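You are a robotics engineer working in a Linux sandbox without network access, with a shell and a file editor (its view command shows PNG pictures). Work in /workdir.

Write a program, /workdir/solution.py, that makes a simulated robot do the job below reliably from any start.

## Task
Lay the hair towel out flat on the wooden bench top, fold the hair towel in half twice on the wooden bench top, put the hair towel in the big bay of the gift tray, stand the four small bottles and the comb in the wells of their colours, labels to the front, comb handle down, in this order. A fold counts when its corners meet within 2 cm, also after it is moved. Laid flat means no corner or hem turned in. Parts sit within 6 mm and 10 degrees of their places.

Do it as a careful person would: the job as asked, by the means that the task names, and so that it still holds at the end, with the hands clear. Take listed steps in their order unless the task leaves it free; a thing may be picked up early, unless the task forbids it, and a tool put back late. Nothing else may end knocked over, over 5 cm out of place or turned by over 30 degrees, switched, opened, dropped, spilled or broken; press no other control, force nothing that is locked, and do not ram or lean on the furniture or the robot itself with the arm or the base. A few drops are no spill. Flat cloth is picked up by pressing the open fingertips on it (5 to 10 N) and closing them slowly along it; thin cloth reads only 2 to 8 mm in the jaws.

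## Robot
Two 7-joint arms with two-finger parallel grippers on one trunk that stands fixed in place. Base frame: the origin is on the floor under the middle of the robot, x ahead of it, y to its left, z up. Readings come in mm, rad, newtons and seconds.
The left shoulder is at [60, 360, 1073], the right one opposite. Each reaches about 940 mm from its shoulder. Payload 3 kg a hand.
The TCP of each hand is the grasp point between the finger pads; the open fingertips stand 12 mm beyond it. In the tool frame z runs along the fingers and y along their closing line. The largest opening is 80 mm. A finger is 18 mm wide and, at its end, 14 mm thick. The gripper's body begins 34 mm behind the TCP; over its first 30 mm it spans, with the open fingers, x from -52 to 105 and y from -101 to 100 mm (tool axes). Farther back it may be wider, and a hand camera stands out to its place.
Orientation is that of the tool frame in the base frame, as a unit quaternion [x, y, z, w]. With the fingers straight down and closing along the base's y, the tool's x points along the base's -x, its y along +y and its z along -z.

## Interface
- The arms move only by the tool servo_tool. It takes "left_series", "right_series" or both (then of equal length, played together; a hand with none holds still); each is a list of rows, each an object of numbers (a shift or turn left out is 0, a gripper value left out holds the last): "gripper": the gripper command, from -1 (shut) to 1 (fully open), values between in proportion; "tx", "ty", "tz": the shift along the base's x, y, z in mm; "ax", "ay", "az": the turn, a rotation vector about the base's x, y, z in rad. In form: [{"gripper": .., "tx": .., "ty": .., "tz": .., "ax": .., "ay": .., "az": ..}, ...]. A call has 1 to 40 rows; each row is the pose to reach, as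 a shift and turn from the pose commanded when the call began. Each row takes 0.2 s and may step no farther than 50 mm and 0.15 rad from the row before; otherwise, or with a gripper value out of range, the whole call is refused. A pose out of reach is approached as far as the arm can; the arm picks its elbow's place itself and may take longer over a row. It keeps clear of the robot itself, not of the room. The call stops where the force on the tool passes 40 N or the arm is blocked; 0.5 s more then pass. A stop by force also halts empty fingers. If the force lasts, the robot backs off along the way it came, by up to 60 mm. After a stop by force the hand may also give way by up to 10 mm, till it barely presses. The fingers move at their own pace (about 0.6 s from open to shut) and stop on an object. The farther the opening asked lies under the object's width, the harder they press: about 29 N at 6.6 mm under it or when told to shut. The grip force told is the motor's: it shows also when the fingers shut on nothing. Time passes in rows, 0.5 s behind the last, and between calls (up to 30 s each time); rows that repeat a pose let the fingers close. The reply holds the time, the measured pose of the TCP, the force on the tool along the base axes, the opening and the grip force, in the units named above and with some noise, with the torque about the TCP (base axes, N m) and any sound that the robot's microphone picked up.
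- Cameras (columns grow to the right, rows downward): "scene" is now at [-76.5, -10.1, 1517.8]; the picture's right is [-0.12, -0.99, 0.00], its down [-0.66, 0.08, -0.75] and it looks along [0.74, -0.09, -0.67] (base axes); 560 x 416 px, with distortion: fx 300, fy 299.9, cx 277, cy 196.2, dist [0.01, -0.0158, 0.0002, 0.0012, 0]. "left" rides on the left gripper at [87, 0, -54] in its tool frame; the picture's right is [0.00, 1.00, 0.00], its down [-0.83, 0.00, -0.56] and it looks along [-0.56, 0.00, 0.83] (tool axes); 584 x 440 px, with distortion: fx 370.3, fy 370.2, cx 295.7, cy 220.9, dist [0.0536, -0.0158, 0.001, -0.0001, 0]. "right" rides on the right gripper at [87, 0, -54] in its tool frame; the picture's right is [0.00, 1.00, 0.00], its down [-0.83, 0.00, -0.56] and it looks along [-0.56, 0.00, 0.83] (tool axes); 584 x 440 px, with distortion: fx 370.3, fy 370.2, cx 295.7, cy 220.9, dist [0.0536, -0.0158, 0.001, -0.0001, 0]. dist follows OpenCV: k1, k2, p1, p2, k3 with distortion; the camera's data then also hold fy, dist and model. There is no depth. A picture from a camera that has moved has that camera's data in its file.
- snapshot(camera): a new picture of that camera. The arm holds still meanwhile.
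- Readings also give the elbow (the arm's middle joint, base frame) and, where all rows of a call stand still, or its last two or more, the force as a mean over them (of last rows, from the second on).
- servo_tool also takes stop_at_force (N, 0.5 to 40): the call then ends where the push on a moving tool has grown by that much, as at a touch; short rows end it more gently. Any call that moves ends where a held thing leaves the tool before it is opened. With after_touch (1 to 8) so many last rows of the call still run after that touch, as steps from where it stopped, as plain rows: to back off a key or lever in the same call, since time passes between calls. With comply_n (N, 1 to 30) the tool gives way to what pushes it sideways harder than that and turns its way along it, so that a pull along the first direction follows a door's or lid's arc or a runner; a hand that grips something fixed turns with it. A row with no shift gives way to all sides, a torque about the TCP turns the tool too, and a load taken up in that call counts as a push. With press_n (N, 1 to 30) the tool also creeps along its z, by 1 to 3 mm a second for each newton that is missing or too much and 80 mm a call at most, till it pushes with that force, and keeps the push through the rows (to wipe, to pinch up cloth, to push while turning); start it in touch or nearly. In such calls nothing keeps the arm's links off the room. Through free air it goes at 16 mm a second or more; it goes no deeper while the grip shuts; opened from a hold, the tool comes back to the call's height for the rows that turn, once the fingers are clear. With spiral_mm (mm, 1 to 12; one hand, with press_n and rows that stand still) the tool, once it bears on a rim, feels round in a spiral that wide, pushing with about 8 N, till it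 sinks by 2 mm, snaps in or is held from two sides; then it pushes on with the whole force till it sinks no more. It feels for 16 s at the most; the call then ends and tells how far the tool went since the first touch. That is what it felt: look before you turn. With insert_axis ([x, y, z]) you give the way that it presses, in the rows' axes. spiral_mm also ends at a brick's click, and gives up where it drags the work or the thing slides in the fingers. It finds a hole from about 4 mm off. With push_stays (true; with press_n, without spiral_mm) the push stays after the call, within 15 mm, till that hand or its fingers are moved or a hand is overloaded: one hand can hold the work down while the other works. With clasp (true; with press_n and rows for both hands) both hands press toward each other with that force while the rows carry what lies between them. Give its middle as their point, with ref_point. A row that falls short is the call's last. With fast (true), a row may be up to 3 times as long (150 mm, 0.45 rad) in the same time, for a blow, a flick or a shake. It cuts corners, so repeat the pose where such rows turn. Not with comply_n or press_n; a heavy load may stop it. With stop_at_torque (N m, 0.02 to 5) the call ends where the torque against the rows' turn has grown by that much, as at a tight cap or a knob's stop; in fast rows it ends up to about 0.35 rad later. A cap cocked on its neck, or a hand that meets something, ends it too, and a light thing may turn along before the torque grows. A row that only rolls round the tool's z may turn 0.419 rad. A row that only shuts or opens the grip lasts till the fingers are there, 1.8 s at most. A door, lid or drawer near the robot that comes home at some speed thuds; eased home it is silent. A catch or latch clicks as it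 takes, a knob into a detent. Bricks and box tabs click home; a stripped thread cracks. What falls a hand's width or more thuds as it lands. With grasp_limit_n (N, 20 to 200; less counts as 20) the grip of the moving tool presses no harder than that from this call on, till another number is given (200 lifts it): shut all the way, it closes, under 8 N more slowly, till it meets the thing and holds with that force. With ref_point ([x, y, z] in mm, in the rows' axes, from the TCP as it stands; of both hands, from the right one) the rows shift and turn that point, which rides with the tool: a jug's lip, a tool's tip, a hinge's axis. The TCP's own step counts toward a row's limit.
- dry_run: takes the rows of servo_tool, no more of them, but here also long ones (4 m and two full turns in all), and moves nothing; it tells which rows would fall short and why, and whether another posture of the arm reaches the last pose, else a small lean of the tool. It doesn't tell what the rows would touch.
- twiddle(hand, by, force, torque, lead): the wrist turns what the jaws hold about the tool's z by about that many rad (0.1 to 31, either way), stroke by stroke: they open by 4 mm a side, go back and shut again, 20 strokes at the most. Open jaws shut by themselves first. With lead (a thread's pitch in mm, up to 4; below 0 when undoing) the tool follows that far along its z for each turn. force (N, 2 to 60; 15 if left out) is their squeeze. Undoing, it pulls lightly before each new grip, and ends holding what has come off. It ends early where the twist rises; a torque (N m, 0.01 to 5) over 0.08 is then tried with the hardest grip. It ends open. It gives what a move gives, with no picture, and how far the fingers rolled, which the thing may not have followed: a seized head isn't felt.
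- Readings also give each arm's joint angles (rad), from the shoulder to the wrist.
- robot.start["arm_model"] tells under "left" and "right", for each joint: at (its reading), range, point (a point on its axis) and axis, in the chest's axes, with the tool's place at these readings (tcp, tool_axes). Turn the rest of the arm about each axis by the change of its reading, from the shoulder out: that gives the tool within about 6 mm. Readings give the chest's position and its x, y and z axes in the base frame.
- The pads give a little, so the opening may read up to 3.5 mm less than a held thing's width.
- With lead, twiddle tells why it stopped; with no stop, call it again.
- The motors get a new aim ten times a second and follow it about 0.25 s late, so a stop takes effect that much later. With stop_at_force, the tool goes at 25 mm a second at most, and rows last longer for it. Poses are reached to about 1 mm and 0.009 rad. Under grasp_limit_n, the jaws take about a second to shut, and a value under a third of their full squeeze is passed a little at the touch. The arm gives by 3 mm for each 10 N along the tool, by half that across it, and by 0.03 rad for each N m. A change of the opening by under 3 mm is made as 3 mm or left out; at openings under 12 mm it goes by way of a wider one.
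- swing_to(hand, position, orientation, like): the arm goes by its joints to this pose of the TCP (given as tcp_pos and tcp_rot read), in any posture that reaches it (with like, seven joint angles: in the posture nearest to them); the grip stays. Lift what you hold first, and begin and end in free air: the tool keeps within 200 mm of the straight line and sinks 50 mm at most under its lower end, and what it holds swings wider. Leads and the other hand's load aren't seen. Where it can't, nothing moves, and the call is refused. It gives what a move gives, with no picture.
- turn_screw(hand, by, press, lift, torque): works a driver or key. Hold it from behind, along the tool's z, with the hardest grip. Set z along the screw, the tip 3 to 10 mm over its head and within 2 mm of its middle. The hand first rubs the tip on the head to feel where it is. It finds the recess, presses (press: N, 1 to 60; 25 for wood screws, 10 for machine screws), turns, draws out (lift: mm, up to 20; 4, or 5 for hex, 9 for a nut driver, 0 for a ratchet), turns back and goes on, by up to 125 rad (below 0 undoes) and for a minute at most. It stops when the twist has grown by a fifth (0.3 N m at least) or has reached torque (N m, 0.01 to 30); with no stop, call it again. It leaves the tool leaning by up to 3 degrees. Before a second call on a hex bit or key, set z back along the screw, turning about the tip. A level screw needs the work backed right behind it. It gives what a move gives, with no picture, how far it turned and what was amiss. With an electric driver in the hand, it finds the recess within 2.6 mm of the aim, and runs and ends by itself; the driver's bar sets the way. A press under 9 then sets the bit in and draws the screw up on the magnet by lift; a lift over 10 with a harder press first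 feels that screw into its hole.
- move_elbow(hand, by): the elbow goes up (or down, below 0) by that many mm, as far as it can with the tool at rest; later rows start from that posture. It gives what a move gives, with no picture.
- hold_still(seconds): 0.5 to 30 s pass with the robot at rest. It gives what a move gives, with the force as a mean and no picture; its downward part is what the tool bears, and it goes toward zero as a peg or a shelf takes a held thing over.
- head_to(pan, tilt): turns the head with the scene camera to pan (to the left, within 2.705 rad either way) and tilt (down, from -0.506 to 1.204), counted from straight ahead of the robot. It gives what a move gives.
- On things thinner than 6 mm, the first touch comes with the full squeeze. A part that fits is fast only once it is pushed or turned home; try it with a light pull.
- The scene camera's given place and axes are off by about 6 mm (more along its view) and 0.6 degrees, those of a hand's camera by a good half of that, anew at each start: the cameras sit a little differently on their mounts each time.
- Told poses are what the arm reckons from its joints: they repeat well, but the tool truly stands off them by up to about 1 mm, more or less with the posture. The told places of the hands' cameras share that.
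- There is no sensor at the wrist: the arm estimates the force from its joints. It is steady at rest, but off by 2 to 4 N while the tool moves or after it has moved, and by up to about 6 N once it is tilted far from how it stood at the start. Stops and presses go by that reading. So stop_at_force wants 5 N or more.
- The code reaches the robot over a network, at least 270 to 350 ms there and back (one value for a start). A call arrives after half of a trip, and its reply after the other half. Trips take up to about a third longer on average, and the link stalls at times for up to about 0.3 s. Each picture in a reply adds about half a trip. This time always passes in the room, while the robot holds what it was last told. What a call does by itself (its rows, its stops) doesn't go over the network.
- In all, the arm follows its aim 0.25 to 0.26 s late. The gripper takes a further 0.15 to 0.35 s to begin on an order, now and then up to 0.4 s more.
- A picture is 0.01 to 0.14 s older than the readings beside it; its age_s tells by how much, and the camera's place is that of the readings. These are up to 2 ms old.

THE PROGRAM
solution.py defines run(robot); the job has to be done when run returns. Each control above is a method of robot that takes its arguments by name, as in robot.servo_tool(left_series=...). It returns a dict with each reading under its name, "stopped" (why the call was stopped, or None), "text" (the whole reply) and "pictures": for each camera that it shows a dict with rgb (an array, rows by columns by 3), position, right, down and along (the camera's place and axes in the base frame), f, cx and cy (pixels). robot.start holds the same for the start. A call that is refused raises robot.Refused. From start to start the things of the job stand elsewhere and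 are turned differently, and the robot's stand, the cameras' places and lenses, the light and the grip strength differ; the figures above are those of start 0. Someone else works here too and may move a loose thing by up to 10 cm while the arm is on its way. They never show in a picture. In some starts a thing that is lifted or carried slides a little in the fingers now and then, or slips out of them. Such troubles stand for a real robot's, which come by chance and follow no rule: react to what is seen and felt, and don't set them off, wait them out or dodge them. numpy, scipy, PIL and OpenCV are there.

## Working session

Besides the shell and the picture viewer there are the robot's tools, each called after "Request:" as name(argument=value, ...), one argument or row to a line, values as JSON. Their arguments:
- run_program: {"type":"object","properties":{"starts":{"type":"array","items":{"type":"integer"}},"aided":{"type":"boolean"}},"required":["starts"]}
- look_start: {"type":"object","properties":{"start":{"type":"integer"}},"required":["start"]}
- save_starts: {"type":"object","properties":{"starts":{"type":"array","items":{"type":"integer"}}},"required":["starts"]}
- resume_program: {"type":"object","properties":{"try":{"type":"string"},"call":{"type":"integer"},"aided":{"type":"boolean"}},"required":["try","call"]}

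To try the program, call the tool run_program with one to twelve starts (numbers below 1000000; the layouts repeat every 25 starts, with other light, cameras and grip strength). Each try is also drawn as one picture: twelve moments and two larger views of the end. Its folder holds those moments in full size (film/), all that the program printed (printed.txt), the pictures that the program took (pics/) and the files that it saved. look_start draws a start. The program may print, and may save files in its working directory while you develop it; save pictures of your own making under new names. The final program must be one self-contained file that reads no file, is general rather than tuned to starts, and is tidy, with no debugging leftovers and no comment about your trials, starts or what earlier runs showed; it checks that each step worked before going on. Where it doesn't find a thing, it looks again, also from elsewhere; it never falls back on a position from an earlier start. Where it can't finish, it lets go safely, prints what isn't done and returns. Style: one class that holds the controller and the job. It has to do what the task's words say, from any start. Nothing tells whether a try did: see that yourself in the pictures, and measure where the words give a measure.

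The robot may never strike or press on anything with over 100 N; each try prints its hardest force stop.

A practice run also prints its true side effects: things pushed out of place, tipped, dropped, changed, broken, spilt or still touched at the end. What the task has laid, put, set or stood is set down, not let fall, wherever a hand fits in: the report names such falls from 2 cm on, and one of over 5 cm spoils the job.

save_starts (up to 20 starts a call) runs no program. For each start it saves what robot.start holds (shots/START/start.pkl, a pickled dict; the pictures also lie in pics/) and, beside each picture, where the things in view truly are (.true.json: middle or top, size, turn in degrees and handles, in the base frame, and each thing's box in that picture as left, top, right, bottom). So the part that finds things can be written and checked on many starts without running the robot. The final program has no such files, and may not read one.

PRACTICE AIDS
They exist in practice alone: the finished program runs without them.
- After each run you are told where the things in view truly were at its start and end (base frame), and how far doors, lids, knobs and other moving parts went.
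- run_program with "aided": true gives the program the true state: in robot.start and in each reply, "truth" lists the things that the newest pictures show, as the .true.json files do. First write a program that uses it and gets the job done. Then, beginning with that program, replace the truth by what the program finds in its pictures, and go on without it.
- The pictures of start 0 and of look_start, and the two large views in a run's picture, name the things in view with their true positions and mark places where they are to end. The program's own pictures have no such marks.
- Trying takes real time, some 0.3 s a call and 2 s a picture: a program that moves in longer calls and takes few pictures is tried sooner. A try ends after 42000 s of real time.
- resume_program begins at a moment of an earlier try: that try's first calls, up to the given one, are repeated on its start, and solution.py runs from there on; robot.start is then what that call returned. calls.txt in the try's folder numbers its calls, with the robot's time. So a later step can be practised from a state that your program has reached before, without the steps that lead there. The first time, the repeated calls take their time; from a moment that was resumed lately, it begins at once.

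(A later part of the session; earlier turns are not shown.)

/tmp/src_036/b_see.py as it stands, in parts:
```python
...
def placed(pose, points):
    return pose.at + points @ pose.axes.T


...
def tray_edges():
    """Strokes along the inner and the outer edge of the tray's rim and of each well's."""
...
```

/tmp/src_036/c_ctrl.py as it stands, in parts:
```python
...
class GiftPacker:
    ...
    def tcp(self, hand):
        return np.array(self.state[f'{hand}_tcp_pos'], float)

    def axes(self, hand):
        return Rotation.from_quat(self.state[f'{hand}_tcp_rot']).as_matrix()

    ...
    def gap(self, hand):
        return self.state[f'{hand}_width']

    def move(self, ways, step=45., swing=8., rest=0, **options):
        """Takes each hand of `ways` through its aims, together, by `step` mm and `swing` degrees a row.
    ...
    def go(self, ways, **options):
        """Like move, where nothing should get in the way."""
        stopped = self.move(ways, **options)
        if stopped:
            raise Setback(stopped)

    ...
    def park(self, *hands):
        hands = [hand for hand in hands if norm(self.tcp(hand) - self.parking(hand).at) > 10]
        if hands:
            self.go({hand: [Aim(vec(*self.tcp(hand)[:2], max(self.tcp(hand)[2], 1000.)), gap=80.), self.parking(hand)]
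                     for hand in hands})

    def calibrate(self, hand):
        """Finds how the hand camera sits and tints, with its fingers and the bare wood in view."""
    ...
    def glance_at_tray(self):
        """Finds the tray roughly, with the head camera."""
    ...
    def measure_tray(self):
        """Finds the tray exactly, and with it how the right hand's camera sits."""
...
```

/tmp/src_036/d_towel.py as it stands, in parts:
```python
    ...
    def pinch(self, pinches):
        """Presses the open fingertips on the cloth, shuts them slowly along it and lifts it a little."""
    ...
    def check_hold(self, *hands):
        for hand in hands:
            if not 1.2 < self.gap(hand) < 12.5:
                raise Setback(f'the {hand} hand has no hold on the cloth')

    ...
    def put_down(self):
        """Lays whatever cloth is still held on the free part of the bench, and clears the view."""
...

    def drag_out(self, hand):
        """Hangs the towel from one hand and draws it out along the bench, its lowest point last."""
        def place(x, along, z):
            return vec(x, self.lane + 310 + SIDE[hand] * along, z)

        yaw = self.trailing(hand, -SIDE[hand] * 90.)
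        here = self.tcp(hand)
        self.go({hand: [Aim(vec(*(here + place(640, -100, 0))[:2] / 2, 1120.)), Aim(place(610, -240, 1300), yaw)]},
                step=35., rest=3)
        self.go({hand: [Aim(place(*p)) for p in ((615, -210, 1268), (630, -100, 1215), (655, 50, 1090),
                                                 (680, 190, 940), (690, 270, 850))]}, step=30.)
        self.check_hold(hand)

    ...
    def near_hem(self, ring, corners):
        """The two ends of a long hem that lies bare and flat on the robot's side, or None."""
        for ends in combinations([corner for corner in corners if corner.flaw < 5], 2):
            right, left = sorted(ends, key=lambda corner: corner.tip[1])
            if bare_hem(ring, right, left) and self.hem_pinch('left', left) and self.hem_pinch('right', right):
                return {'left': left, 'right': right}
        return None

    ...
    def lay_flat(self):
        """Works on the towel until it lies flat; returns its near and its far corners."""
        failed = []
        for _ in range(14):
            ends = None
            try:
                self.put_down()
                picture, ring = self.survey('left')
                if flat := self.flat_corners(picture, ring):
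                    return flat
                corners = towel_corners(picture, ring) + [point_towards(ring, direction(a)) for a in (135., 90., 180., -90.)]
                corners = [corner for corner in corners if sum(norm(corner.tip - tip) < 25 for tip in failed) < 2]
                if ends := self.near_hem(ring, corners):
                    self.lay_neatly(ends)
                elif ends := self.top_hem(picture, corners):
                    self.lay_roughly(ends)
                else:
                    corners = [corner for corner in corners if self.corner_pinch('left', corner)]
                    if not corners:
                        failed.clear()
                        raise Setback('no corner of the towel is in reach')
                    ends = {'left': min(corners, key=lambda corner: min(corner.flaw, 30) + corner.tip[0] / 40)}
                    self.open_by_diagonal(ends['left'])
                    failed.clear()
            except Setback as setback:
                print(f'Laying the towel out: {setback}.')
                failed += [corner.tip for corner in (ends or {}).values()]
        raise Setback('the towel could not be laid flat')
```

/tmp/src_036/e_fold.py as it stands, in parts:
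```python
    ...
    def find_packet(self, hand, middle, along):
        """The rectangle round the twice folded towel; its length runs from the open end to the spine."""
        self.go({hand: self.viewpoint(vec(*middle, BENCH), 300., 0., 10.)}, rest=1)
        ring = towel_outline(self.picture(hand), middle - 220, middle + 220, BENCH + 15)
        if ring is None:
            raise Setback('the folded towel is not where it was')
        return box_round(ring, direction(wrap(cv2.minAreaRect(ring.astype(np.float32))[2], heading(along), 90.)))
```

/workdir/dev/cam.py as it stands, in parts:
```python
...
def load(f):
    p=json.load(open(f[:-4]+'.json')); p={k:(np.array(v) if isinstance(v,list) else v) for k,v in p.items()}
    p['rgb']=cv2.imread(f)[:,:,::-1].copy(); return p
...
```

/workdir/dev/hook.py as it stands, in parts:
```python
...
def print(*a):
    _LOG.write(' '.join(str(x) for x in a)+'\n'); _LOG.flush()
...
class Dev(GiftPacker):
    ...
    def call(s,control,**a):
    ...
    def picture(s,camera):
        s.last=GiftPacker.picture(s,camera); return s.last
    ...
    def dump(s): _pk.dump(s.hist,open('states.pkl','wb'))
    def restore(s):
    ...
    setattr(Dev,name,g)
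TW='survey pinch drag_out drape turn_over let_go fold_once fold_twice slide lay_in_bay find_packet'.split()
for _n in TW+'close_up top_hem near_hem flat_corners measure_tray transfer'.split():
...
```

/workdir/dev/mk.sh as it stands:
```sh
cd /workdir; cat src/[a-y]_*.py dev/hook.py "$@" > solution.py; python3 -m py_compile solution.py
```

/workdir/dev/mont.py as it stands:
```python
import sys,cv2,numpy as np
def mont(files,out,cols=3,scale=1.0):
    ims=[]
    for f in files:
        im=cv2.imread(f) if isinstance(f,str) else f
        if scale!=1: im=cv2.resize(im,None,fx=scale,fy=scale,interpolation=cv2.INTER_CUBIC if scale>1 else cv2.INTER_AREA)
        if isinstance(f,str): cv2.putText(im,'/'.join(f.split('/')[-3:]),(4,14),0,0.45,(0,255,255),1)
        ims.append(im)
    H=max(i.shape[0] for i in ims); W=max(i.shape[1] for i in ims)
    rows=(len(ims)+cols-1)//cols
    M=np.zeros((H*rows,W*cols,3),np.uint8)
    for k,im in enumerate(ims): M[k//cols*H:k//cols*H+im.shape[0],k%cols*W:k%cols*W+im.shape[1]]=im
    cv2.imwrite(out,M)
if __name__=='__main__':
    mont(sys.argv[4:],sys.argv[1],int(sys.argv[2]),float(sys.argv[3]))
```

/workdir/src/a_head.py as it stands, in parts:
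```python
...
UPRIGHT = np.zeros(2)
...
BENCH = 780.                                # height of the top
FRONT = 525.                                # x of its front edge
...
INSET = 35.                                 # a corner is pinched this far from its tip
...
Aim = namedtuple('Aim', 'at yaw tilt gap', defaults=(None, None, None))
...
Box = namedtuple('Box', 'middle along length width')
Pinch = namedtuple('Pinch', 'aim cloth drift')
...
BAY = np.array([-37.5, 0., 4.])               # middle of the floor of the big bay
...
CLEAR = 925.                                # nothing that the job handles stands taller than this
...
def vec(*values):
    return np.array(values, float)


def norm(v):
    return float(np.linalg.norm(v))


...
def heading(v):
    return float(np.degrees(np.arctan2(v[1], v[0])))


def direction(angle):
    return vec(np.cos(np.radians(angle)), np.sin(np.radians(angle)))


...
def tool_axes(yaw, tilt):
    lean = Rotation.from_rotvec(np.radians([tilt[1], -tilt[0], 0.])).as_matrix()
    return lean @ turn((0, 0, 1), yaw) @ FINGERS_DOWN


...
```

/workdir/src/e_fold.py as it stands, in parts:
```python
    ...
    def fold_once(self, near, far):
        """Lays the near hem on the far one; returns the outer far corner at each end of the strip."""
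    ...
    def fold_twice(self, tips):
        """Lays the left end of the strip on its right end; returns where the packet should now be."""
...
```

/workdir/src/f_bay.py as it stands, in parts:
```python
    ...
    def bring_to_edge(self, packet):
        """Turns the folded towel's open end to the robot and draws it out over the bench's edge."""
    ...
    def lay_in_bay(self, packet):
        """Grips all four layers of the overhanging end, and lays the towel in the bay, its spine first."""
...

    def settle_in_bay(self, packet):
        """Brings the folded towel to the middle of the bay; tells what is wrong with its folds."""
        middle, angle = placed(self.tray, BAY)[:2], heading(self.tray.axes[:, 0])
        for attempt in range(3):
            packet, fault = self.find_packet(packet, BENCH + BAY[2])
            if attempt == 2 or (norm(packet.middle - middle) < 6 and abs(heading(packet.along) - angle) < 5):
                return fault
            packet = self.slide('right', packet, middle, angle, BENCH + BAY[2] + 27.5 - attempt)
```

```bash
cd /workdir; cut -c1-330 runs/038_start14/log.txt; python3 dev/mont.py /tmp/m.png 2 1.2 $(ls runs/038_start14/pics/*.png | tail -4)
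```

```text
#15 t230 measure_tray [] -> None | w 79.6 79.6 | 
#17 t234 find_packet [[[768.0, 45.0] [0.0, 1.0] 209 145] 780.00] -> [[[770.4, 47.4] [-0.0, 1.0] 217.54 154.84] None] | w 79.6 79.6 | [[839, -57, 789], [845, -60, 798], [842, -54, 803], [843, -49, 784]] 0.27 MAX 11.2
#21 t252 slide [left [[770.4, 47.4] [-0.0, 1.0] 217.54 154.84] [595.8, 47.4] 0.00 807.50] -> [[595.8, 47.4] [1.0, 0.0] 217.54 154.84] | w 69.4 79.6 | [[492, -22, 785], [490, -29, 794], [495, -26, 800], [501, -27, 783]] 0.27 MAX 11.2
#24 t261 find_packet [[[595.8, 47.4] [1.0, 0.0] 217.54 154.84] 780.00] -> [[[594.4, 48.4] [1.0, 0.0] 216.19 151.54] None] | w 79.6 79.6 | [[492, -22, 785], [490, -29, 794], [495, -26, 800], [501, -27, 783]] 0.27 MAX 11.2
#29 t281 lay_in_bay [[[594.4, 48.4] [1.0, 0.0] 216.19 151.54]] -> [[667.2, -339.4] [1.0, -0.0] 216.19 151.54] | w 79.6 39.8 | [[556, -400, 795], [559, -405, 801], [565, -403, 806], [543, -399, 794]] 0.26 MAX 22.4
#31 t284 find_packet [[[667.2, -339.4] [1.0, -0.0] 216.19 151.54] 784.00] -> [[[654.7, -337.8] [1.0, -0.1] 222.38 153.80] None] | w 79.6 79.6 | [[556, -400, 795], [559, -405, 801], [565, -403, 806], [543, -399, 794]] 0.26 MAX 22.4
#34 t290 slide [right [[654.7, -337.8] [1.0, -0.1] 222.38 153.80] [667.2, -339.4] -0.02 811.50] -> [[667.2, -339.4] [1.0, -0.0] 222.38 153.80] | w 79.6 69.4 | [[574, -408, 794], [577, -414, 799], [583, -412, 806], [557, -410, 791]] 0.26 MAX 26.1
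#36 t292 find_packet [[[667.2, -339.4] [1.0, -0.0] 222.38 153.80] 784.00] -> [[[662.9, -338.4] [1.0, -0.0] 221.54 153.87] None] | w 79.6 79.6 | [[574, -408, 794], [577, -414, 799], [583, -412, 806], [557, -410, 791]] 0.26 MAX 26.1
```

View /tmp/m.png

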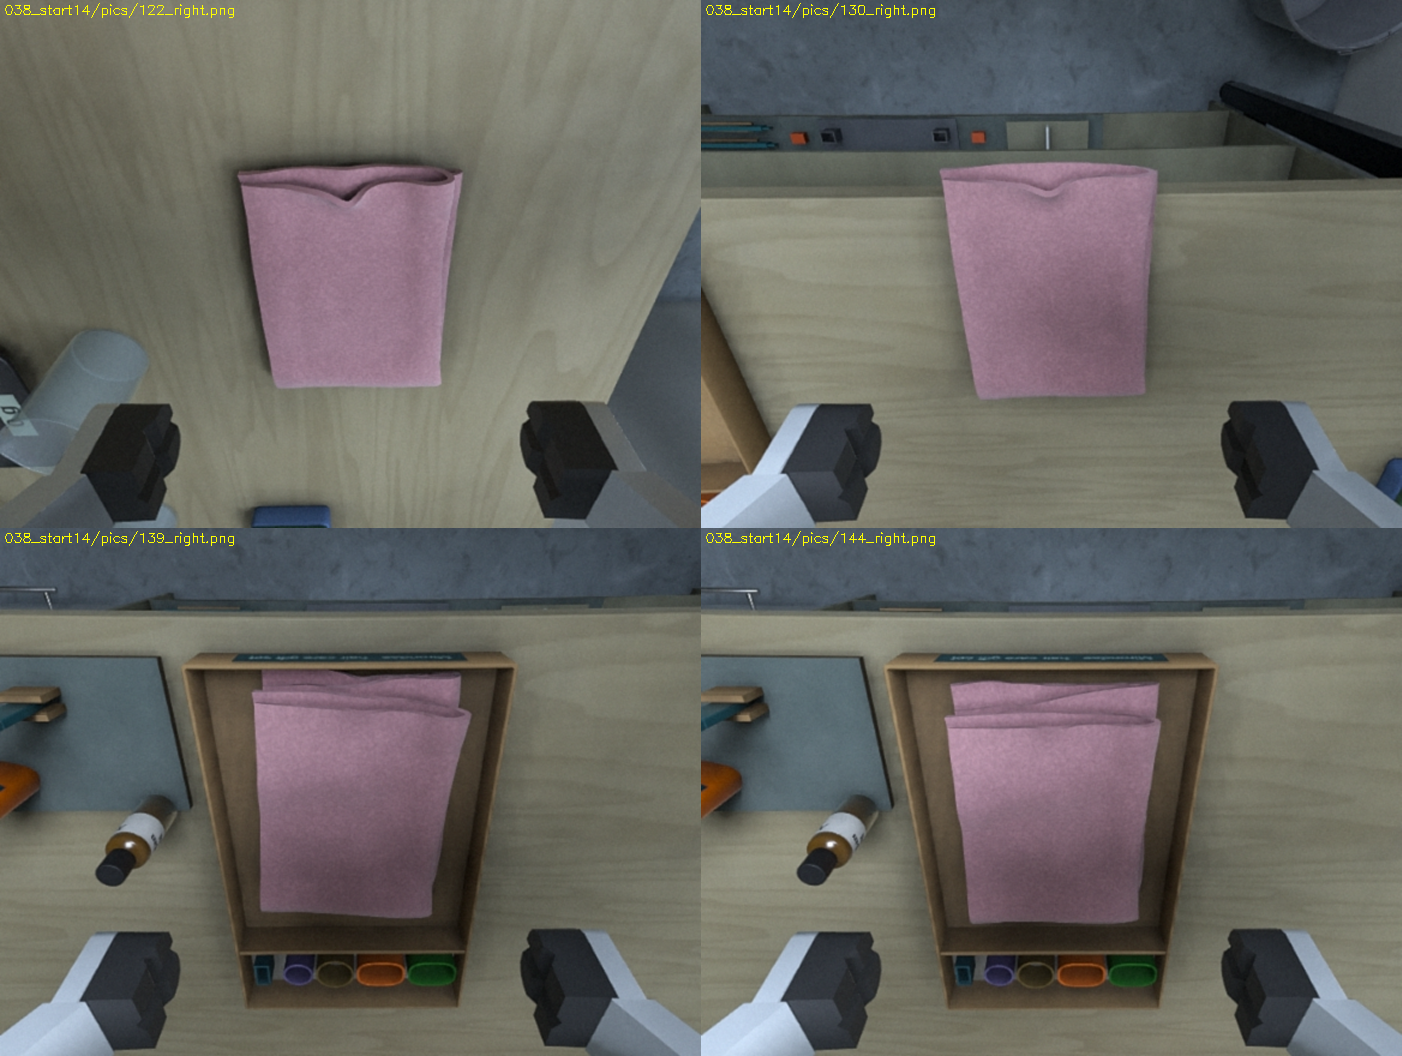

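```bash
cd /workdir && ls runs/038_start14/pics/*.png | tail -14 | xargs -n1 basename | tr '\n' ' '; tail -16 runs/038_start14/calls.txt; ls runs/038_start14/film; python3 dev/mont.py /tmp/m.png 3 0.8 $(ls runs/038_start14/film/* | tail -6)
```

```text
103_left.png 106_scene.png 108_scene.png 110_right.png 112_right.png 115_right.png 117_right.png 119_right.png 122_right.png 130_right.png 139_right.png 144_right.png 99 257.1 s servo_tool
100 260.9 s servo_tool
101 261.2 s snapshot
102 267.9 s servo_tool
103 269.9 s servo_tool
104 275.5 s servo_tool
105 278.7 s servo_tool
106 280.7 s servo_tool
107 284.2 s servo_tool
108 284.6 s snapshot
109 286.9 s servo_tool
110 288.9 s servo_tool
111 290.3 s servo_tool
112 292.3 s servo_tool
113 292.7 s snapshot
114 295.0 s servo_tool
00_195s.png
01_202s.png
02_202s.png
03_206s.png
04_222s.png
05_234s.png
06_234s.png
07_251s.png
08_268s.png
09_284s.png
10_284s.png
11_295s.png
```

```bash
cd /workdir && cat > dev/x1.py <<'E'
def setup(robot):
    j=Dev(robot)
    for t in robot.start.get('truth',[]): j.seen[t['name']]=t
    j.restore()
    c=np.array(j.seen['hair towel']['own_corners']); j.order=np.argsort(c[:,2])
    return j
def show(j,name,cam=None):
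    c=np.array(j.seen['hair towel']['own_corners'])[j.order]; m=max(norm(p[:2]-q[:2]) for p in c for q in c)
    print('S %-8s'%name,c[0].astype(int),*[(p-c[0]).astype(int) for p in c[1:]],'max %.0f'%m,'tcp',j.tcp('right').astype(int),'w %.1f'%j.gap('right'),'ctr',j.seen['hair towel']['centre'])
    if cam: j.picture(cam)
def run(robot):
    j=setup(robot); self=j
    packet,_=j.find_packet(Box(vec(595,48),vec(1,0),209,145))
    y = packet.middle[1] - 22
    tilt = vec(48., 0.)
    grip = Aim(vec(FRONT - 5, y, BENCH + 12) - 12 * tool_axes(90., tilt)[:, 2], 90., tilt, 80.)
    self.go({'right': [Aim(vec(FRONT - 55, y, 920.), 90., UPRIGHT, 80.)]
             + [grip._replace(at=grip.at + shift) for shift in ((-50, 0, 40), (-45, 0, 0), (0, 0, 0))]}, step=30., rest=1)
    show(j,'at','right')
    self.call('servo_tool', right_series=[{'gripper': -1.}] * 2, grasp_limit_n=60.)
    show(j,'shut','right')
    yaw = heading(self.tray.axes[:, 0])
    end = BAY[0] - packet.length / 2 + (FRONT - packet.middle[0] + packet.length / 2) + 1+10
    way = [Aim(placed(self.tray, vec(end + x, -12, z)), 90 + yaw, lean * direction(yaw))
           for x, z, lean in ((150, 240, 12), (125, 185, 12), (90, 120, 12), (40, 65, 12), (0, 42, 12))]
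    self.go({'right': [grip._replace(at=grip.at + (5, 0, 50), gap=None), Aim(vec(570., y, 950.), 90., vec(20., 0.)),
                       Aim(vec(650., y, 1030.), 90., UPRIGHT), way[0]._replace(tilt=None)]}, step=35., rest=2)
    show(j,'hang','right')
    for w in way[1:]:
        self.go({'right': w}, step=25.); show(j,'lay','right' if w is way[-1] or w is way[-3] else None)
    self.go({'right': [way[-1]._replace(gap=24.)]*3}); show(j,'open','right')
    self.go({'right': [Aim(placed(self.tray, vec(end - 13, -12, 48)), tilt=way[-1].tilt, gap=40.)] * 3}); show(j,'back','right')
    self.go({'right': [Aim(placed(self.tray, vec(end - 30, -12, 120)), tilt=UPRIGHT)]}, step=25.); show(j,'up','right')
    j.find_packet(packet._replace(middle=placed(self.tray, BAY)[:2]),784.)
    j.dump()
E
sh dev/mk.sh dev/x1.py
```

```text
(no output)
```

Request:
resume_program(
  try="038_start14",
  call=101,
  aided=true,
)

```text
start 14: the program crashed; ended at 273 s after 6 calls; force stops 0; side effects: hair towel is still touched; picture: runs/039_start14/film.png
truly, at the start (base frame, mm): hair towel middle [720.0, 21.0, 810.0], its own corners [[825.0, 66.0, 783.0], [696.0, -3.0, 784.0], [613.0, 92.0, 784.0], [845.0, -1.0, 783.0]], 19% lying open; wooden bench top top [770.0, -250.0, 780.0], turned -90.0 degrees; big bay of the gift tray top [667.0, -340.0, 784.0], turned -90.0 degrees; mini shampoo middle [583.0, -699.0, 833.0], turned 94.0 degrees; mini conditioner middle [628.0, -595.0, 841.0], turned -105.0 degrees; hair oil middle [658.0, -494.0, 829.0], turned -117.0 degrees; hair serum middle [568.0, -615.0, 833.0], turned -90.0 degrees; comb middle [568.0, -559.0, 855.0], turned -90.0 degrees
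truly, at the end (base frame, mm): hair towel middle [593.0, 47.0, 793.0], its own corners [[497.0, -20.0, 804.0], [497.0, -28.0, 813.0], [503.0, -24.0, 820.0], [503.0, -23.0, 792.0]], 25% lying open; wooden bench top top [770.0, -250.0, 780.0], turned -90.0 degrees; big bay of the gift tray top [667.0, -340.0, 784.0], turned -90.0 degrees; mini shampoo middle [583.0, -699.0, 833.0], turned 94.0 degrees; mini conditioner middle [628.0, -595.0, 841.0], turned -105.0 degrees; hair oil middle [658.0, -494.0, 829.0], turned -117.0 degrees; hair serum middle [568.0, -615.0, 833.0], turned -90.0 degrees; comb middle [568.0, -559.0, 855.0], turned -90.0 degrees; gift tray middle [705.0, -340.0, 798.0], turned -90.0 degrees; flip lid middle [719.0, 192.0, 445.0], turned to 0.0 degrees (shut 0.0, open 165.0)
truly, parts that move: flip lid turns from 0 (shut) to 165 (open) degrees: 0 at the start, 0 to 0 on the way, 0 at the end
Traceback (most recent call last):
  File "solution.py", line 1592, in run
    yaw = heading(self.tray.axes[:, 0])
                  ^^^^^^^^^^^^^^
AttributeError: 'NoneType' object has no attribute 'axes'
```

```bash
cd /workdir; cut -c1-230 runs/039_start14/log.txt; python3 dev/mont.py /tmp/m.png 3 0.9 $(ls runs/039_start14/pics/*.png | tail -9)
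```

```text
#2 t264 find_packet [[[595.0, 48.0] [1.0, 0.0] 209 145] 780.00] -> [[[593.3, 47.5] [1.0, 0.0] 215.35 151.62] None] | w 79.6 79.6 | [[492, -22, 785], [490, -29, 794], [495, -26, 800], [501, -27, 783]] 0.27 MAX 11.2
S at       [501 -27 783] [-9  5  2] [-11  -2  11] [-6  1 17] max 11 tcp [510  25 799] w 79.6 ctr [593.0, 47.0, 792.0]
S shut     [503 -23 792] [-6  3 12] [-6 -5 21] [ 0 -1 28] max 8 tcp [511  25 800] w 9.0 ctr [593.0, 47.0, 793.0]
```

View /tmp/m.png

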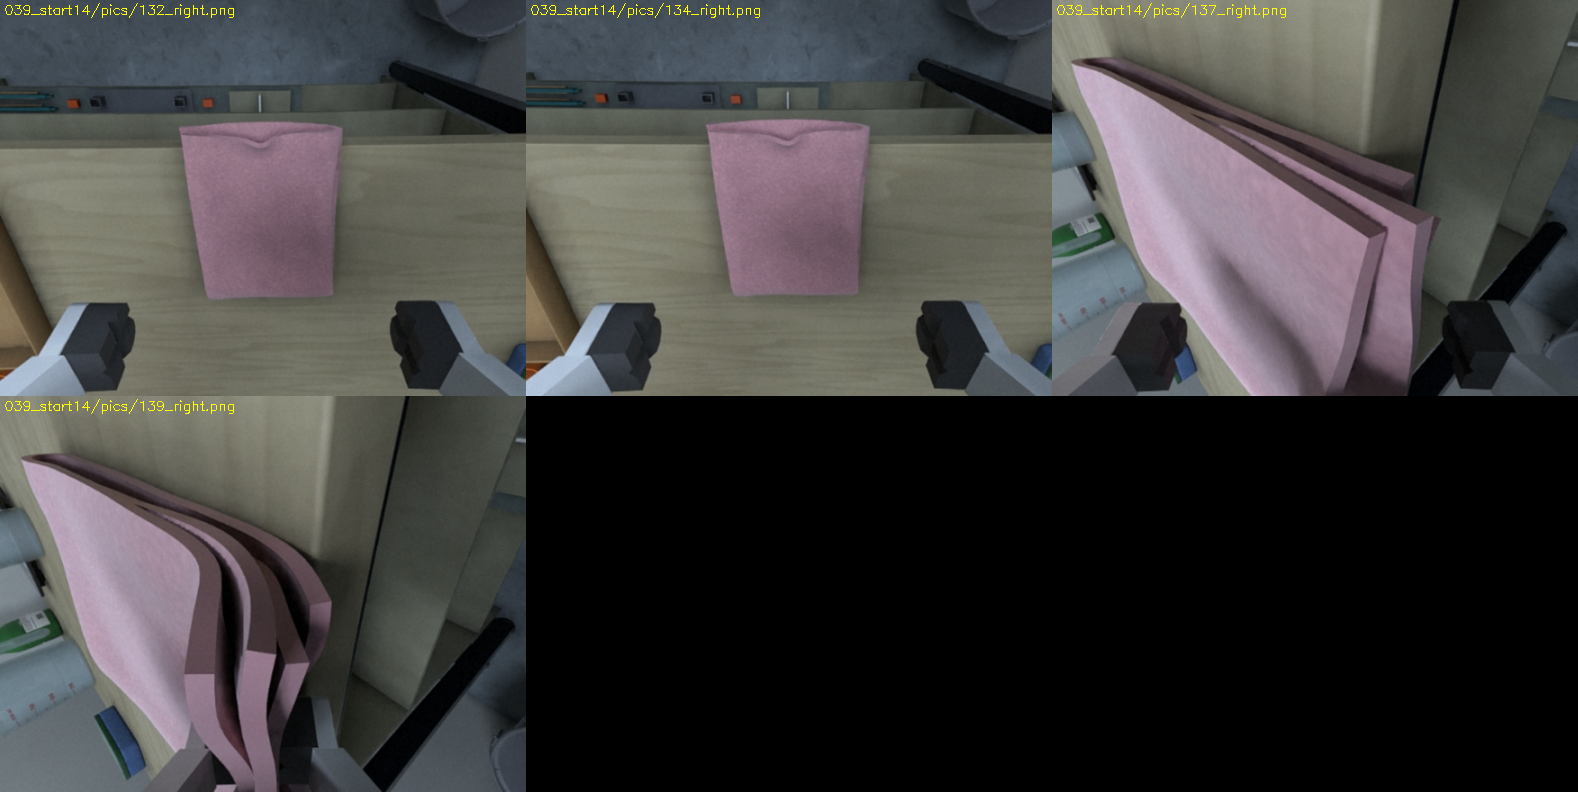

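```bash
cd /workdir && python3 - <<'E'
import pickle
H=pickle.load(open('runs/038_start14/states.pkl','rb'))
print([(t,p) for t,p,d in H[21:26]])
H=pickle.load(open('runs/039_start14/states.pkl','rb'))
print([(t,p) for t,p,d in H[:3]])
E
sed -n 100,106p runs/039_start14/calls.txt
```

```text
[(257.1, [401.8, 518.6, 1119.8]), (260.9, [401.8, 518.7, 1119.8]), (None, None), (267.9, [401.8, 518.7, 1119.8]), (269.9, [401.7, 518.7, 1119.8])]
[(263.5, [401.9, 518.5, 1119.7]), (None, None), (269.8, [402.0, 518.4, 1119.7])]
100 260.9 s servo_tool
101 261.2 s snapshot
102 263.5 s servo_tool
103 263.8 s snapshot
104 269.8 s servo_tool
105 270.1 s snapshot
106 272.0 s servo_tool
```

Request:
resume_program(
  try="038_start14",
  call=100,
  aided=true,
)

```text
start 14: the program ran to its end; ended at 295 s after 22 calls; force stops 0; side effects: none; picture: runs/040_start14/film.png
truly, at the start (base frame, mm): hair towel middle [720.0, 21.0, 810.0], its own corners [[825.0, 66.0, 783.0], [696.0, -3.0, 784.0], [613.0, 92.0, 784.0], [845.0, -1.0, 783.0]], 19% lying open; wooden bench top top [770.0, -250.0, 780.0], turned -90.0 degrees; big bay of the gift tray top [667.0, -340.0, 784.0], turned -90.0 degrees; mini shampoo middle [583.0, -699.0, 833.0], turned 94.0 degrees; mini conditioner middle [628.0, -595.0, 841.0], turned -105.0 degrees; hair oil middle [658.0, -494.0, 829.0], turned -117.0 degrees; hair serum middle [568.0, -615.0, 833.0], turned -90.0 degrees; comb middle [568.0, -559.0, 855.0], turned -90.0 degrees
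truly, at the end (base frame, mm): hair towel middle [663.0, -340.0, 797.0], its own corners [[576.0, -405.0, 795.0], [569.0, -406.0, 801.0], [578.0, -403.0, 806.0], [545.0, -404.0, 791.0]], 27% lying open; wooden bench top top [770.0, -250.0, 780.0], turned -90.0 degrees; big bay of the gift tray top [667.0, -340.0, 784.0], turned -90.0 degrees; mini shampoo middle [583.0, -699.0, 833.0], turned 94.0 degrees; mini conditioner middle [628.0, -595.0, 841.0], turned -105.0 degrees; hair oil middle [658.0, -494.0, 829.0], turned -117.0 degrees; hair serum middle [568.0, -615.0, 833.0], turned -90.0 degrees; comb middle [568.0, -559.0, 855.0], turned -90.0 degrees; gift tray middle [705.0, -340.0, 798.0], turned -90.0 degrees; kit board middle [600.0, -555.0, 795.0], turned -90.0 degrees
truly, parts that move: flip lid turns from 0 (shut) to 165 (open) degrees: 0 at the start, 0 to 0 on the way, 0 at the end
```

```bash
cd /workdir; cut -c1-230 runs/040_start14/log.txt; python3 dev/mont.py /tmp/m.png 3 0.9 $(ls runs/040_start14/pics/*.png | tail -6)
```

```text
restored /workdir/runs/038_start14/states.pkl 23
#25 t263 find_packet [[[595.0, 48.0] [1.0, 0.0] 209 145] 780.00] -> [[[594.3, 48.7] [1.0, 0.0] 216.05 152.25] None] | w 79.6 79.6 | [[492, -22, 785], [490, -29, 794], [495, -26, 800], [501, -27, 783]] 0.27 MAX 11.2
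S at       [501 -27 783] [-9  5  2] [-11  -2  11] [-6  1 17] max 11 tcp [511  26 799] w 79.6 ctr [593.0, 47.0, 792.0]
S shut     [504 -24 793] [-7  4 11] [-7 -4 17] [-3 -1 25] max 8 tcp [511  26 801] w 9.0 ctr [593.0, 47.0, 793.0]
S hang     [ 756 -402 1017] [ 5  4 12] [14 -2 19] [20  1 17] max 20 tcp [ 758 -350 1018] w 8.6 ctr [755.0, -337.0, 927.0]
S lay      [ 732 -402  966] [ 2  4 11] [13 -1 20] [19  2 19] max 19 tcp [ 733 -351  965] w 8.6 ctr [737.0, -341.0, 876.0]
S lay      [ 696 -402  900] [ 2  3 11] [12 -2 20] [18  1 20] max 18 tcp [ 698 -351  900] w 8.6 ctr [713.0, -341.0, 830.0]
S lay      [ 643 -402  846] [ 3  4 10] [11 -3 18] [17  0 18] max 17 tcp [ 648 -351  844] w 8.6 ctr [691.0, -340.0, 807.0]
S lay      [ 598 -401  824] [3 3 7] [ 7 -4 16] [12  1 20] max 12 tcp [ 609 -351  822] w 8.6 ctr [669.0, -340.0, 802.0]
S open     [ 594 -402  821] [2 3 5] [ 2 -4 14] [ 6  1 18] max 7 tcp [ 609 -351  821] w 23.8 ctr [669.0, -340.0, 801.0]
S back     [ 569 -399  823] [ 8  0 -1] [ 5 -3  9] [12 -1 11] max 12 tcp [ 595 -351  827] w 39.8 ctr [664.0, -339.0, 800.0]
S up       [ 545 -405  791] [31  0  4] [24 -1 10] [33  2 15] max 33 tcp [ 579 -351  900] w 39.8 ctr [663.0, -340.0, 797.0]
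#45 t294 find_packet [[[667.2, -339.4] [1.0, 0.0] 216.05 152.25] 784.00] -> [[[658.2, -337.0] [1.0, -0.1] 225.34 151.67] None] | w 79.6 79.6 | [[576, -405, 795], [569, -406, 801], [578, -403, 806], [545, -404, 791]] 0.27 MAX 33.0
```

View /tmp/m.png

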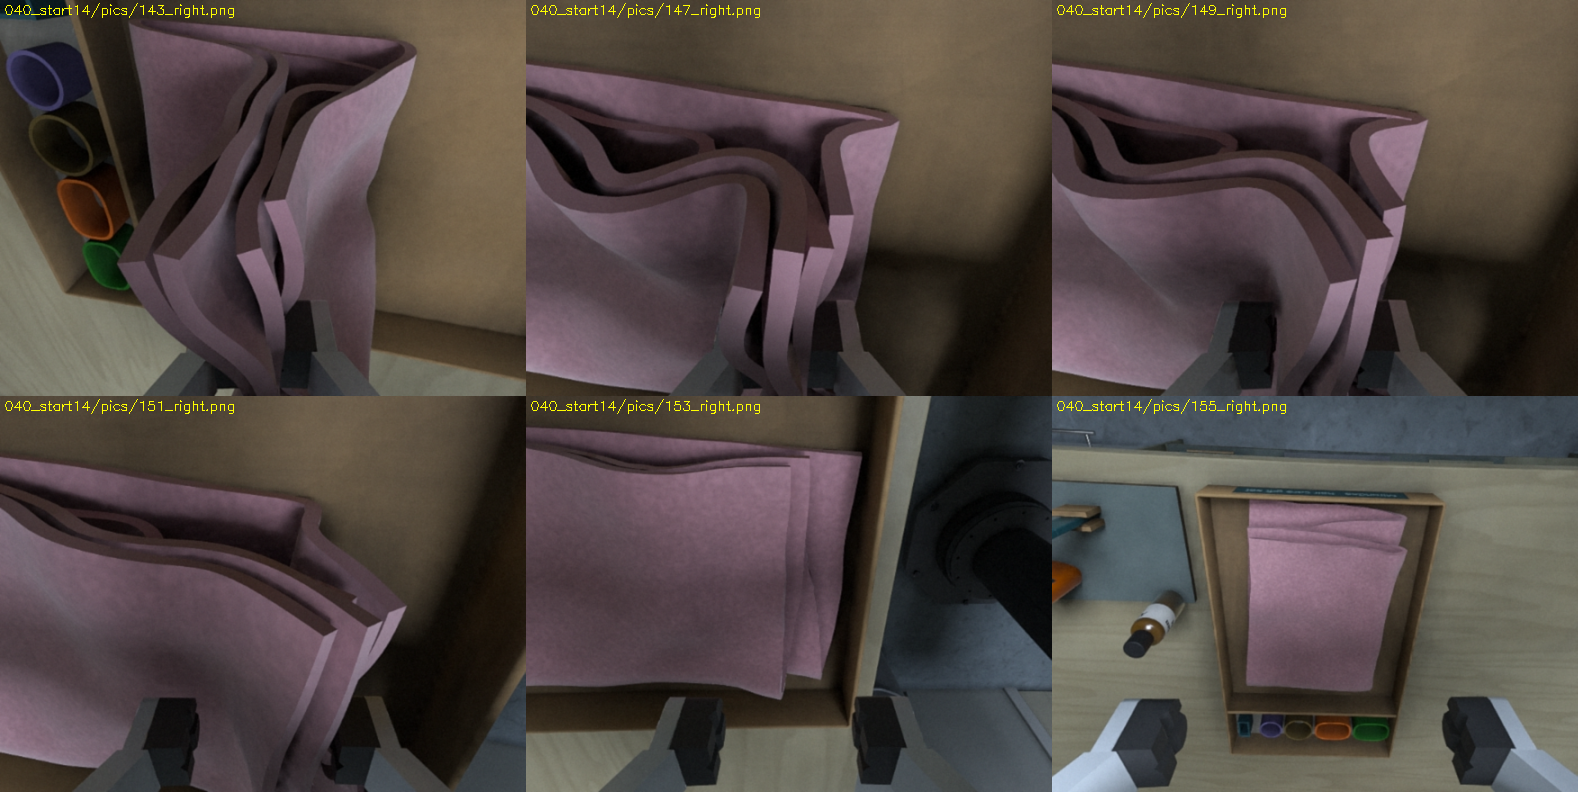

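```bash
cd /workdir && python3 - <<'E'
s=open('dev/x1.py').read()
s=s.replace("((150, 240, 12), (125, 185, 12), (90, 120, 12), (40, 65, 12), (0, 42, 12))","((205, 245, 20), (160, 190, 20), (92, 140, 20), (36, 90, 20), (0, 42, 20))")
s=s.replace("+ 1+10","+ 8")
open('dev/x1.py','w').write(s)
E
sh dev/mk.sh dev/x1.py
```

```text
(no output)
```

Request:
resume_program(
  try="038_start14",
  call=100,
  aided=true,
)

```text
start 14: the program ran to its end; ended at 295 s after 22 calls; force stops 0; side effects: none; picture: runs/041_start14/film.png
truly, at the start (base frame, mm): hair towel middle [720.0, 21.0, 810.0], its own corners [[825.0, 66.0, 783.0], [696.0, -3.0, 784.0], [613.0, 92.0, 784.0], [845.0, -1.0, 783.0]], 19% lying open; wooden bench top top [770.0, -250.0, 780.0], turned -90.0 degrees; big bay of the gift tray top [667.0, -340.0, 784.0], turned -90.0 degrees; mini shampoo middle [583.0, -699.0, 833.0], turned 94.0 degrees; mini conditioner middle [628.0, -595.0, 841.0], turned -105.0 degrees; hair oil middle [658.0, -494.0, 829.0], turned -117.0 degrees; hair serum middle [568.0, -615.0, 833.0], turned -90.0 degrees; comb middle [568.0, -559.0, 855.0], turned -90.0 degrees
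truly, at the end (base frame, mm): hair towel middle [678.0, -337.0, 796.0], its own corners [[571.0, -398.0, 793.0], [572.0, -405.0, 802.0], [579.0, -405.0, 806.0], [581.0, -404.0, 789.0]], 26% lying open; wooden bench top top [770.0, -250.0, 780.0], turned -90.0 degrees; big bay of the gift tray top [667.0, -340.0, 784.0], turned -90.0 degrees; mini shampoo middle [583.0, -699.0, 833.0], turned 94.0 degrees; mini conditioner middle [628.0, -595.0, 841.0], turned -105.0 degrees; hair oil middle [658.0, -494.0, 829.0], turned -117.0 degrees; hair serum middle [568.0, -615.0, 833.0], turned -90.0 degrees; comb middle [568.0, -559.0, 855.0], turned -90.0 degrees; gift tray middle [705.0, -340.0, 798.0], turned -90.0 degrees; kit board middle [600.0, -555.0, 795.0], turned -90.0 degrees
truly, parts that move: flip lid turns from 0 (shut) to 165 (open) degrees: 0 at the start, 0 to 0 on the way, 0 at the end
```

```bash
cd /workdir; d=$(ls -d runs/* | tail -1); echo $d; cut -c1-230 $d/log.txt | tail -10; python3 dev/mont.py /tmp/m.png 3 0.7 $(ls $d/pics/*.png | tail -6)
```

```text
runs/041_start14
S shut     [503 -22 791] [-5  2 14] [-6 -6 21] [-1 -3 29] max 8 tcp [511  26 801] w 9.0 ctr [593.0, 47.0, 793.0]
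S hang     [ 806 -400 1022] [ 3  2 12] [13 -3 19] [21  1 19] max 21 tcp [ 810 -351 1023] w 8.6 ctr [806.0, -337.0, 932.0]
S lay      [ 761 -401  968] [-1  2 12] [ 7 -3 23] [14  1 24] max 15 tcp [ 765 -351  969] w 8.6 ctr [781.0, -339.0, 885.0]
S lay      [ 691 -400  917] [ 1  1 12] [ 7 -4 22] [14 -1 24] max 14 tcp [ 697 -351  919] w 8.6 ctr [742.0, -338.0, 852.0]
S lay      [ 634 -399  867] [ 2  1 12] [ 9 -5 23] [16 -1 25] max 16 tcp [ 642 -351  869] w 8.6 ctr [699.0, -338.0, 816.0]
S lay      [ 593 -400  814] [ 4  2 16] [ 7 -5 25] [16 -1 30] max 16 tcp [ 606 -351  822] w 8.6 ctr [681.0, -337.0, 800.0]
S open     [ 587 -401  804] [-2  4 19] [-2 -3 26] [ 5 -1 31] max 9 tcp [ 606 -351  821] w 23.8 ctr [680.0, -337.0, 799.0]
S back     [ 581 -404  791] [-10   6   4] [-8  0 16] [-2  0 20] max 12 tcp [ 592 -351  828] w 39.8 ctr [678.0, -337.0, 796.0]
S up       [ 581 -404  789] [-10   6   4] [-9 -1 13] [-2 -1 17] max 12 tcp [ 575 -351  900] w 39.8 ctr [678.0, -337.0, 796.0]
#45 t295 find_packet [[[667.2, -339.4] [1.0, 0.0] 216.09 152.07] 784.00] -> [[[682.1, -334.7] [1.0, -0.0] 218.82 154.80] None] | w 79.6 79.6 | [[571, -398, 793], [572, -405, 802], [579, -405, 806], [581, -404, 789]] 0.26 MAX 11.7
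```

View /tmp/m.png

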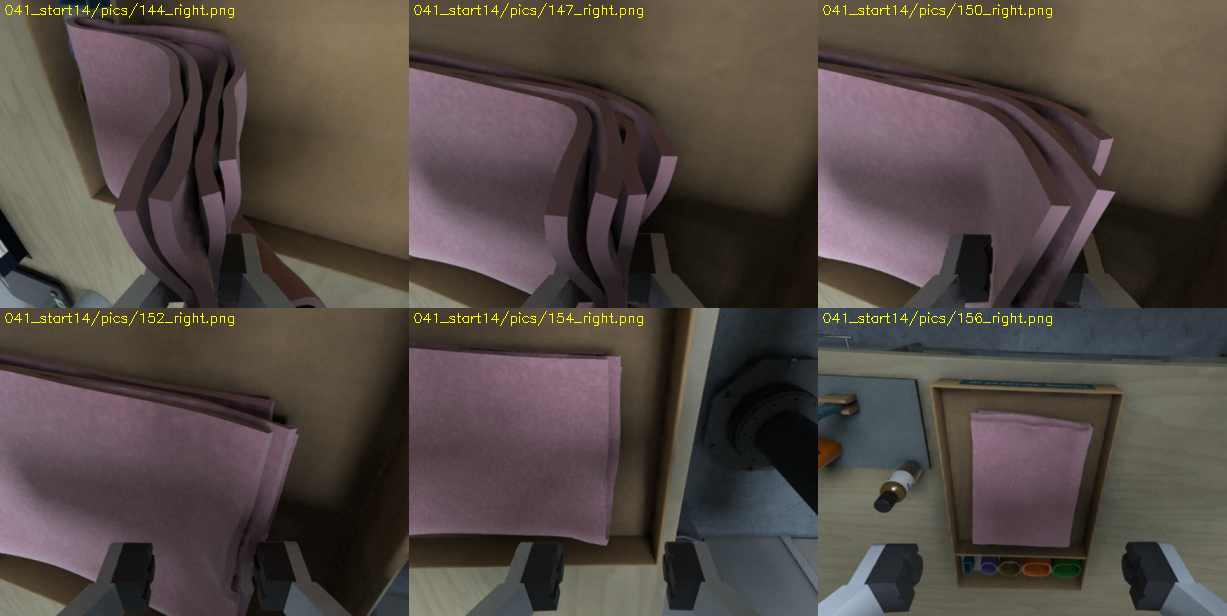

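```bash
cd /workdir && python3 - <<'E'
s=open('src/f_bay.py').read()
a=s.index("        yaw = heading(self.tray.axes[:, 0])\n        end =")
b=s.index("    def settle_in_bay")
s=s[:a]+'''        # The towel trails from the hand all the way: pushed, its layers would buckle and shift.
        yaw = heading(self.tray.axes[:, 0])
        end = BAY[0] + FRONT - packet.middle[0] - 2
        way = [Aim(placed(self.tray, vec(end + x, -15, z)), 90 + yaw, 20 * direction(yaw))
               for x, z in ((212, 245), (165, 190), (95, 140), (37, 90), (0, 42), (-10, 48), (-24, 120))]
        self.go({'right': [grip._replace(at=grip.at + (5, 0, 50), gap=None), Aim(vec(570., y, 950.), 90., vec(20., 0.)),
                           Aim(vec(650., y, 1030.), 90., UPRIGHT), way[0]._replace(tilt=None)]}, step=35., rest=2)
        self.check_hold('right')
        self.go({'right': way[1:5]}, step=25., rest=1)
        self.cloth.clear()
        self.go({'right': [way[4]._replace(gap=24.)] * 4 + [way[5]._replace(gap=36.)] * 3 + [way[6]._replace(tilt=UPRIGHT)]}, step=20.)
        return packet._replace(middle=placed(self.tray, BAY)[:2], along=direction(yaw))

'''+s[b:]
open('src/f_bay.py','w').write(s)
s=open('src/d_towel.py').read()
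s=s.replace('''    def drag_out(self, hand):''','''    def fetch(self, ring):
        """Lifts the towel off the tray, by a point well inside its outline and clear of the tray's walls."""
        grid = np.mgrid[FRONT + 20:860:8, ring[:, 1].min():ring[:, 1].max():8].reshape(2, -1).T
        walls = placed(self.tray, tray_edges()[:, 0])[:, :2]
        at = max(grid, key=lambda at: min(cv2.pointPolygonTest(ring[::5].astype(np.float32), tuple(at), True),
                                          np.linalg.norm(walls - at, axis=1).min() - 25))
        self.park('left')
        self.go({'right': Aim(vec(*at, CLEAR + 50), 0., None, 52.)})
        self.go({'right': Aim(vec(*at, BENCH + 90))})
        self.move({'right': Aim(vec(*at, BENCH + 20))}, step=5., stop_at_force=5.)
        self.pinch({'right': Pinch(Aim(self.tcp('right'), 0., self.tilt('right'), 52.), UPRIGHT, UPRIGHT)})
        self.go({'right': Aim(vec(640., at[1], 1250.))}, step=30.)

    def drag_out(self, hand):''')
s=s.replace('''                corners = [corner for corner in corners if sum(norm(corner.tip - tip) < 25 for tip in failed) < 2]
                if ends := self.near_hem(ring, corners):''','''                corners = [corner for corner in corners if sum(norm(corner.tip - tip) < 25 for tip in failed) < 2
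                           and (corner.tip + INSET * corner.into)[1] > self.lane + 42]
                if ring[:, 1].mean() < self.lane + 40:
                    self.fetch(ring)
                elif ends := self.near_hem(ring, corners):''')
open('src/d_towel.py','w').write(s)
E
sed -i "s/^TW='survey/TW='fetch survey/" dev/hook.py
cat > dev/r4.py <<'E'
def rel(j):
    c=np.array(j.seen['hair towel']['own_corners']); return max(norm(p[:2]-q[:2]) for p in c for q in c)
def run(robot):
    j=Dev(robot)
    for t in robot.start.get('truth',[]): j.seen[t['name']]=t
    j.glance_at_tray(); j.calibrate('right'); j.measure_tray(); j.park('right'); j.calibrate('left')
    for k in range(3):
        r=''
        try:
            t0=j.state['t']; f=j.lay_flat(); r+='lay %.0fs'%(j.state['t']-t0)
            p,_=j.find_packet(j.fold_twice(j.fold_once(*f))); r+=' fold %.0f'%rel(j)
            p=j.bring_to_edge(p); r+=' edge %.0f'%rel(j)
            p=j.lay_in_bay(p); r+=' laid %.0f %s'%(rel(j),(np.array(j.seen['hair towel']['centre'])-placed(j.tray,BAY))[:2].astype(int))
            j.settle_in_bay(p); r+=' end %.0f %s'%(rel(j),(np.array(j.seen['hair towel']['centre'])-placed(j.tray,BAY))[:2].astype(int))
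        except Setback as e: r+=' FAILED %s'%e
        print('RES n%d'%j.n,r)
    j.dump(); j.put_down()
E
sh dev/mk.sh dev/r4.py
```

```text
(no output)
```

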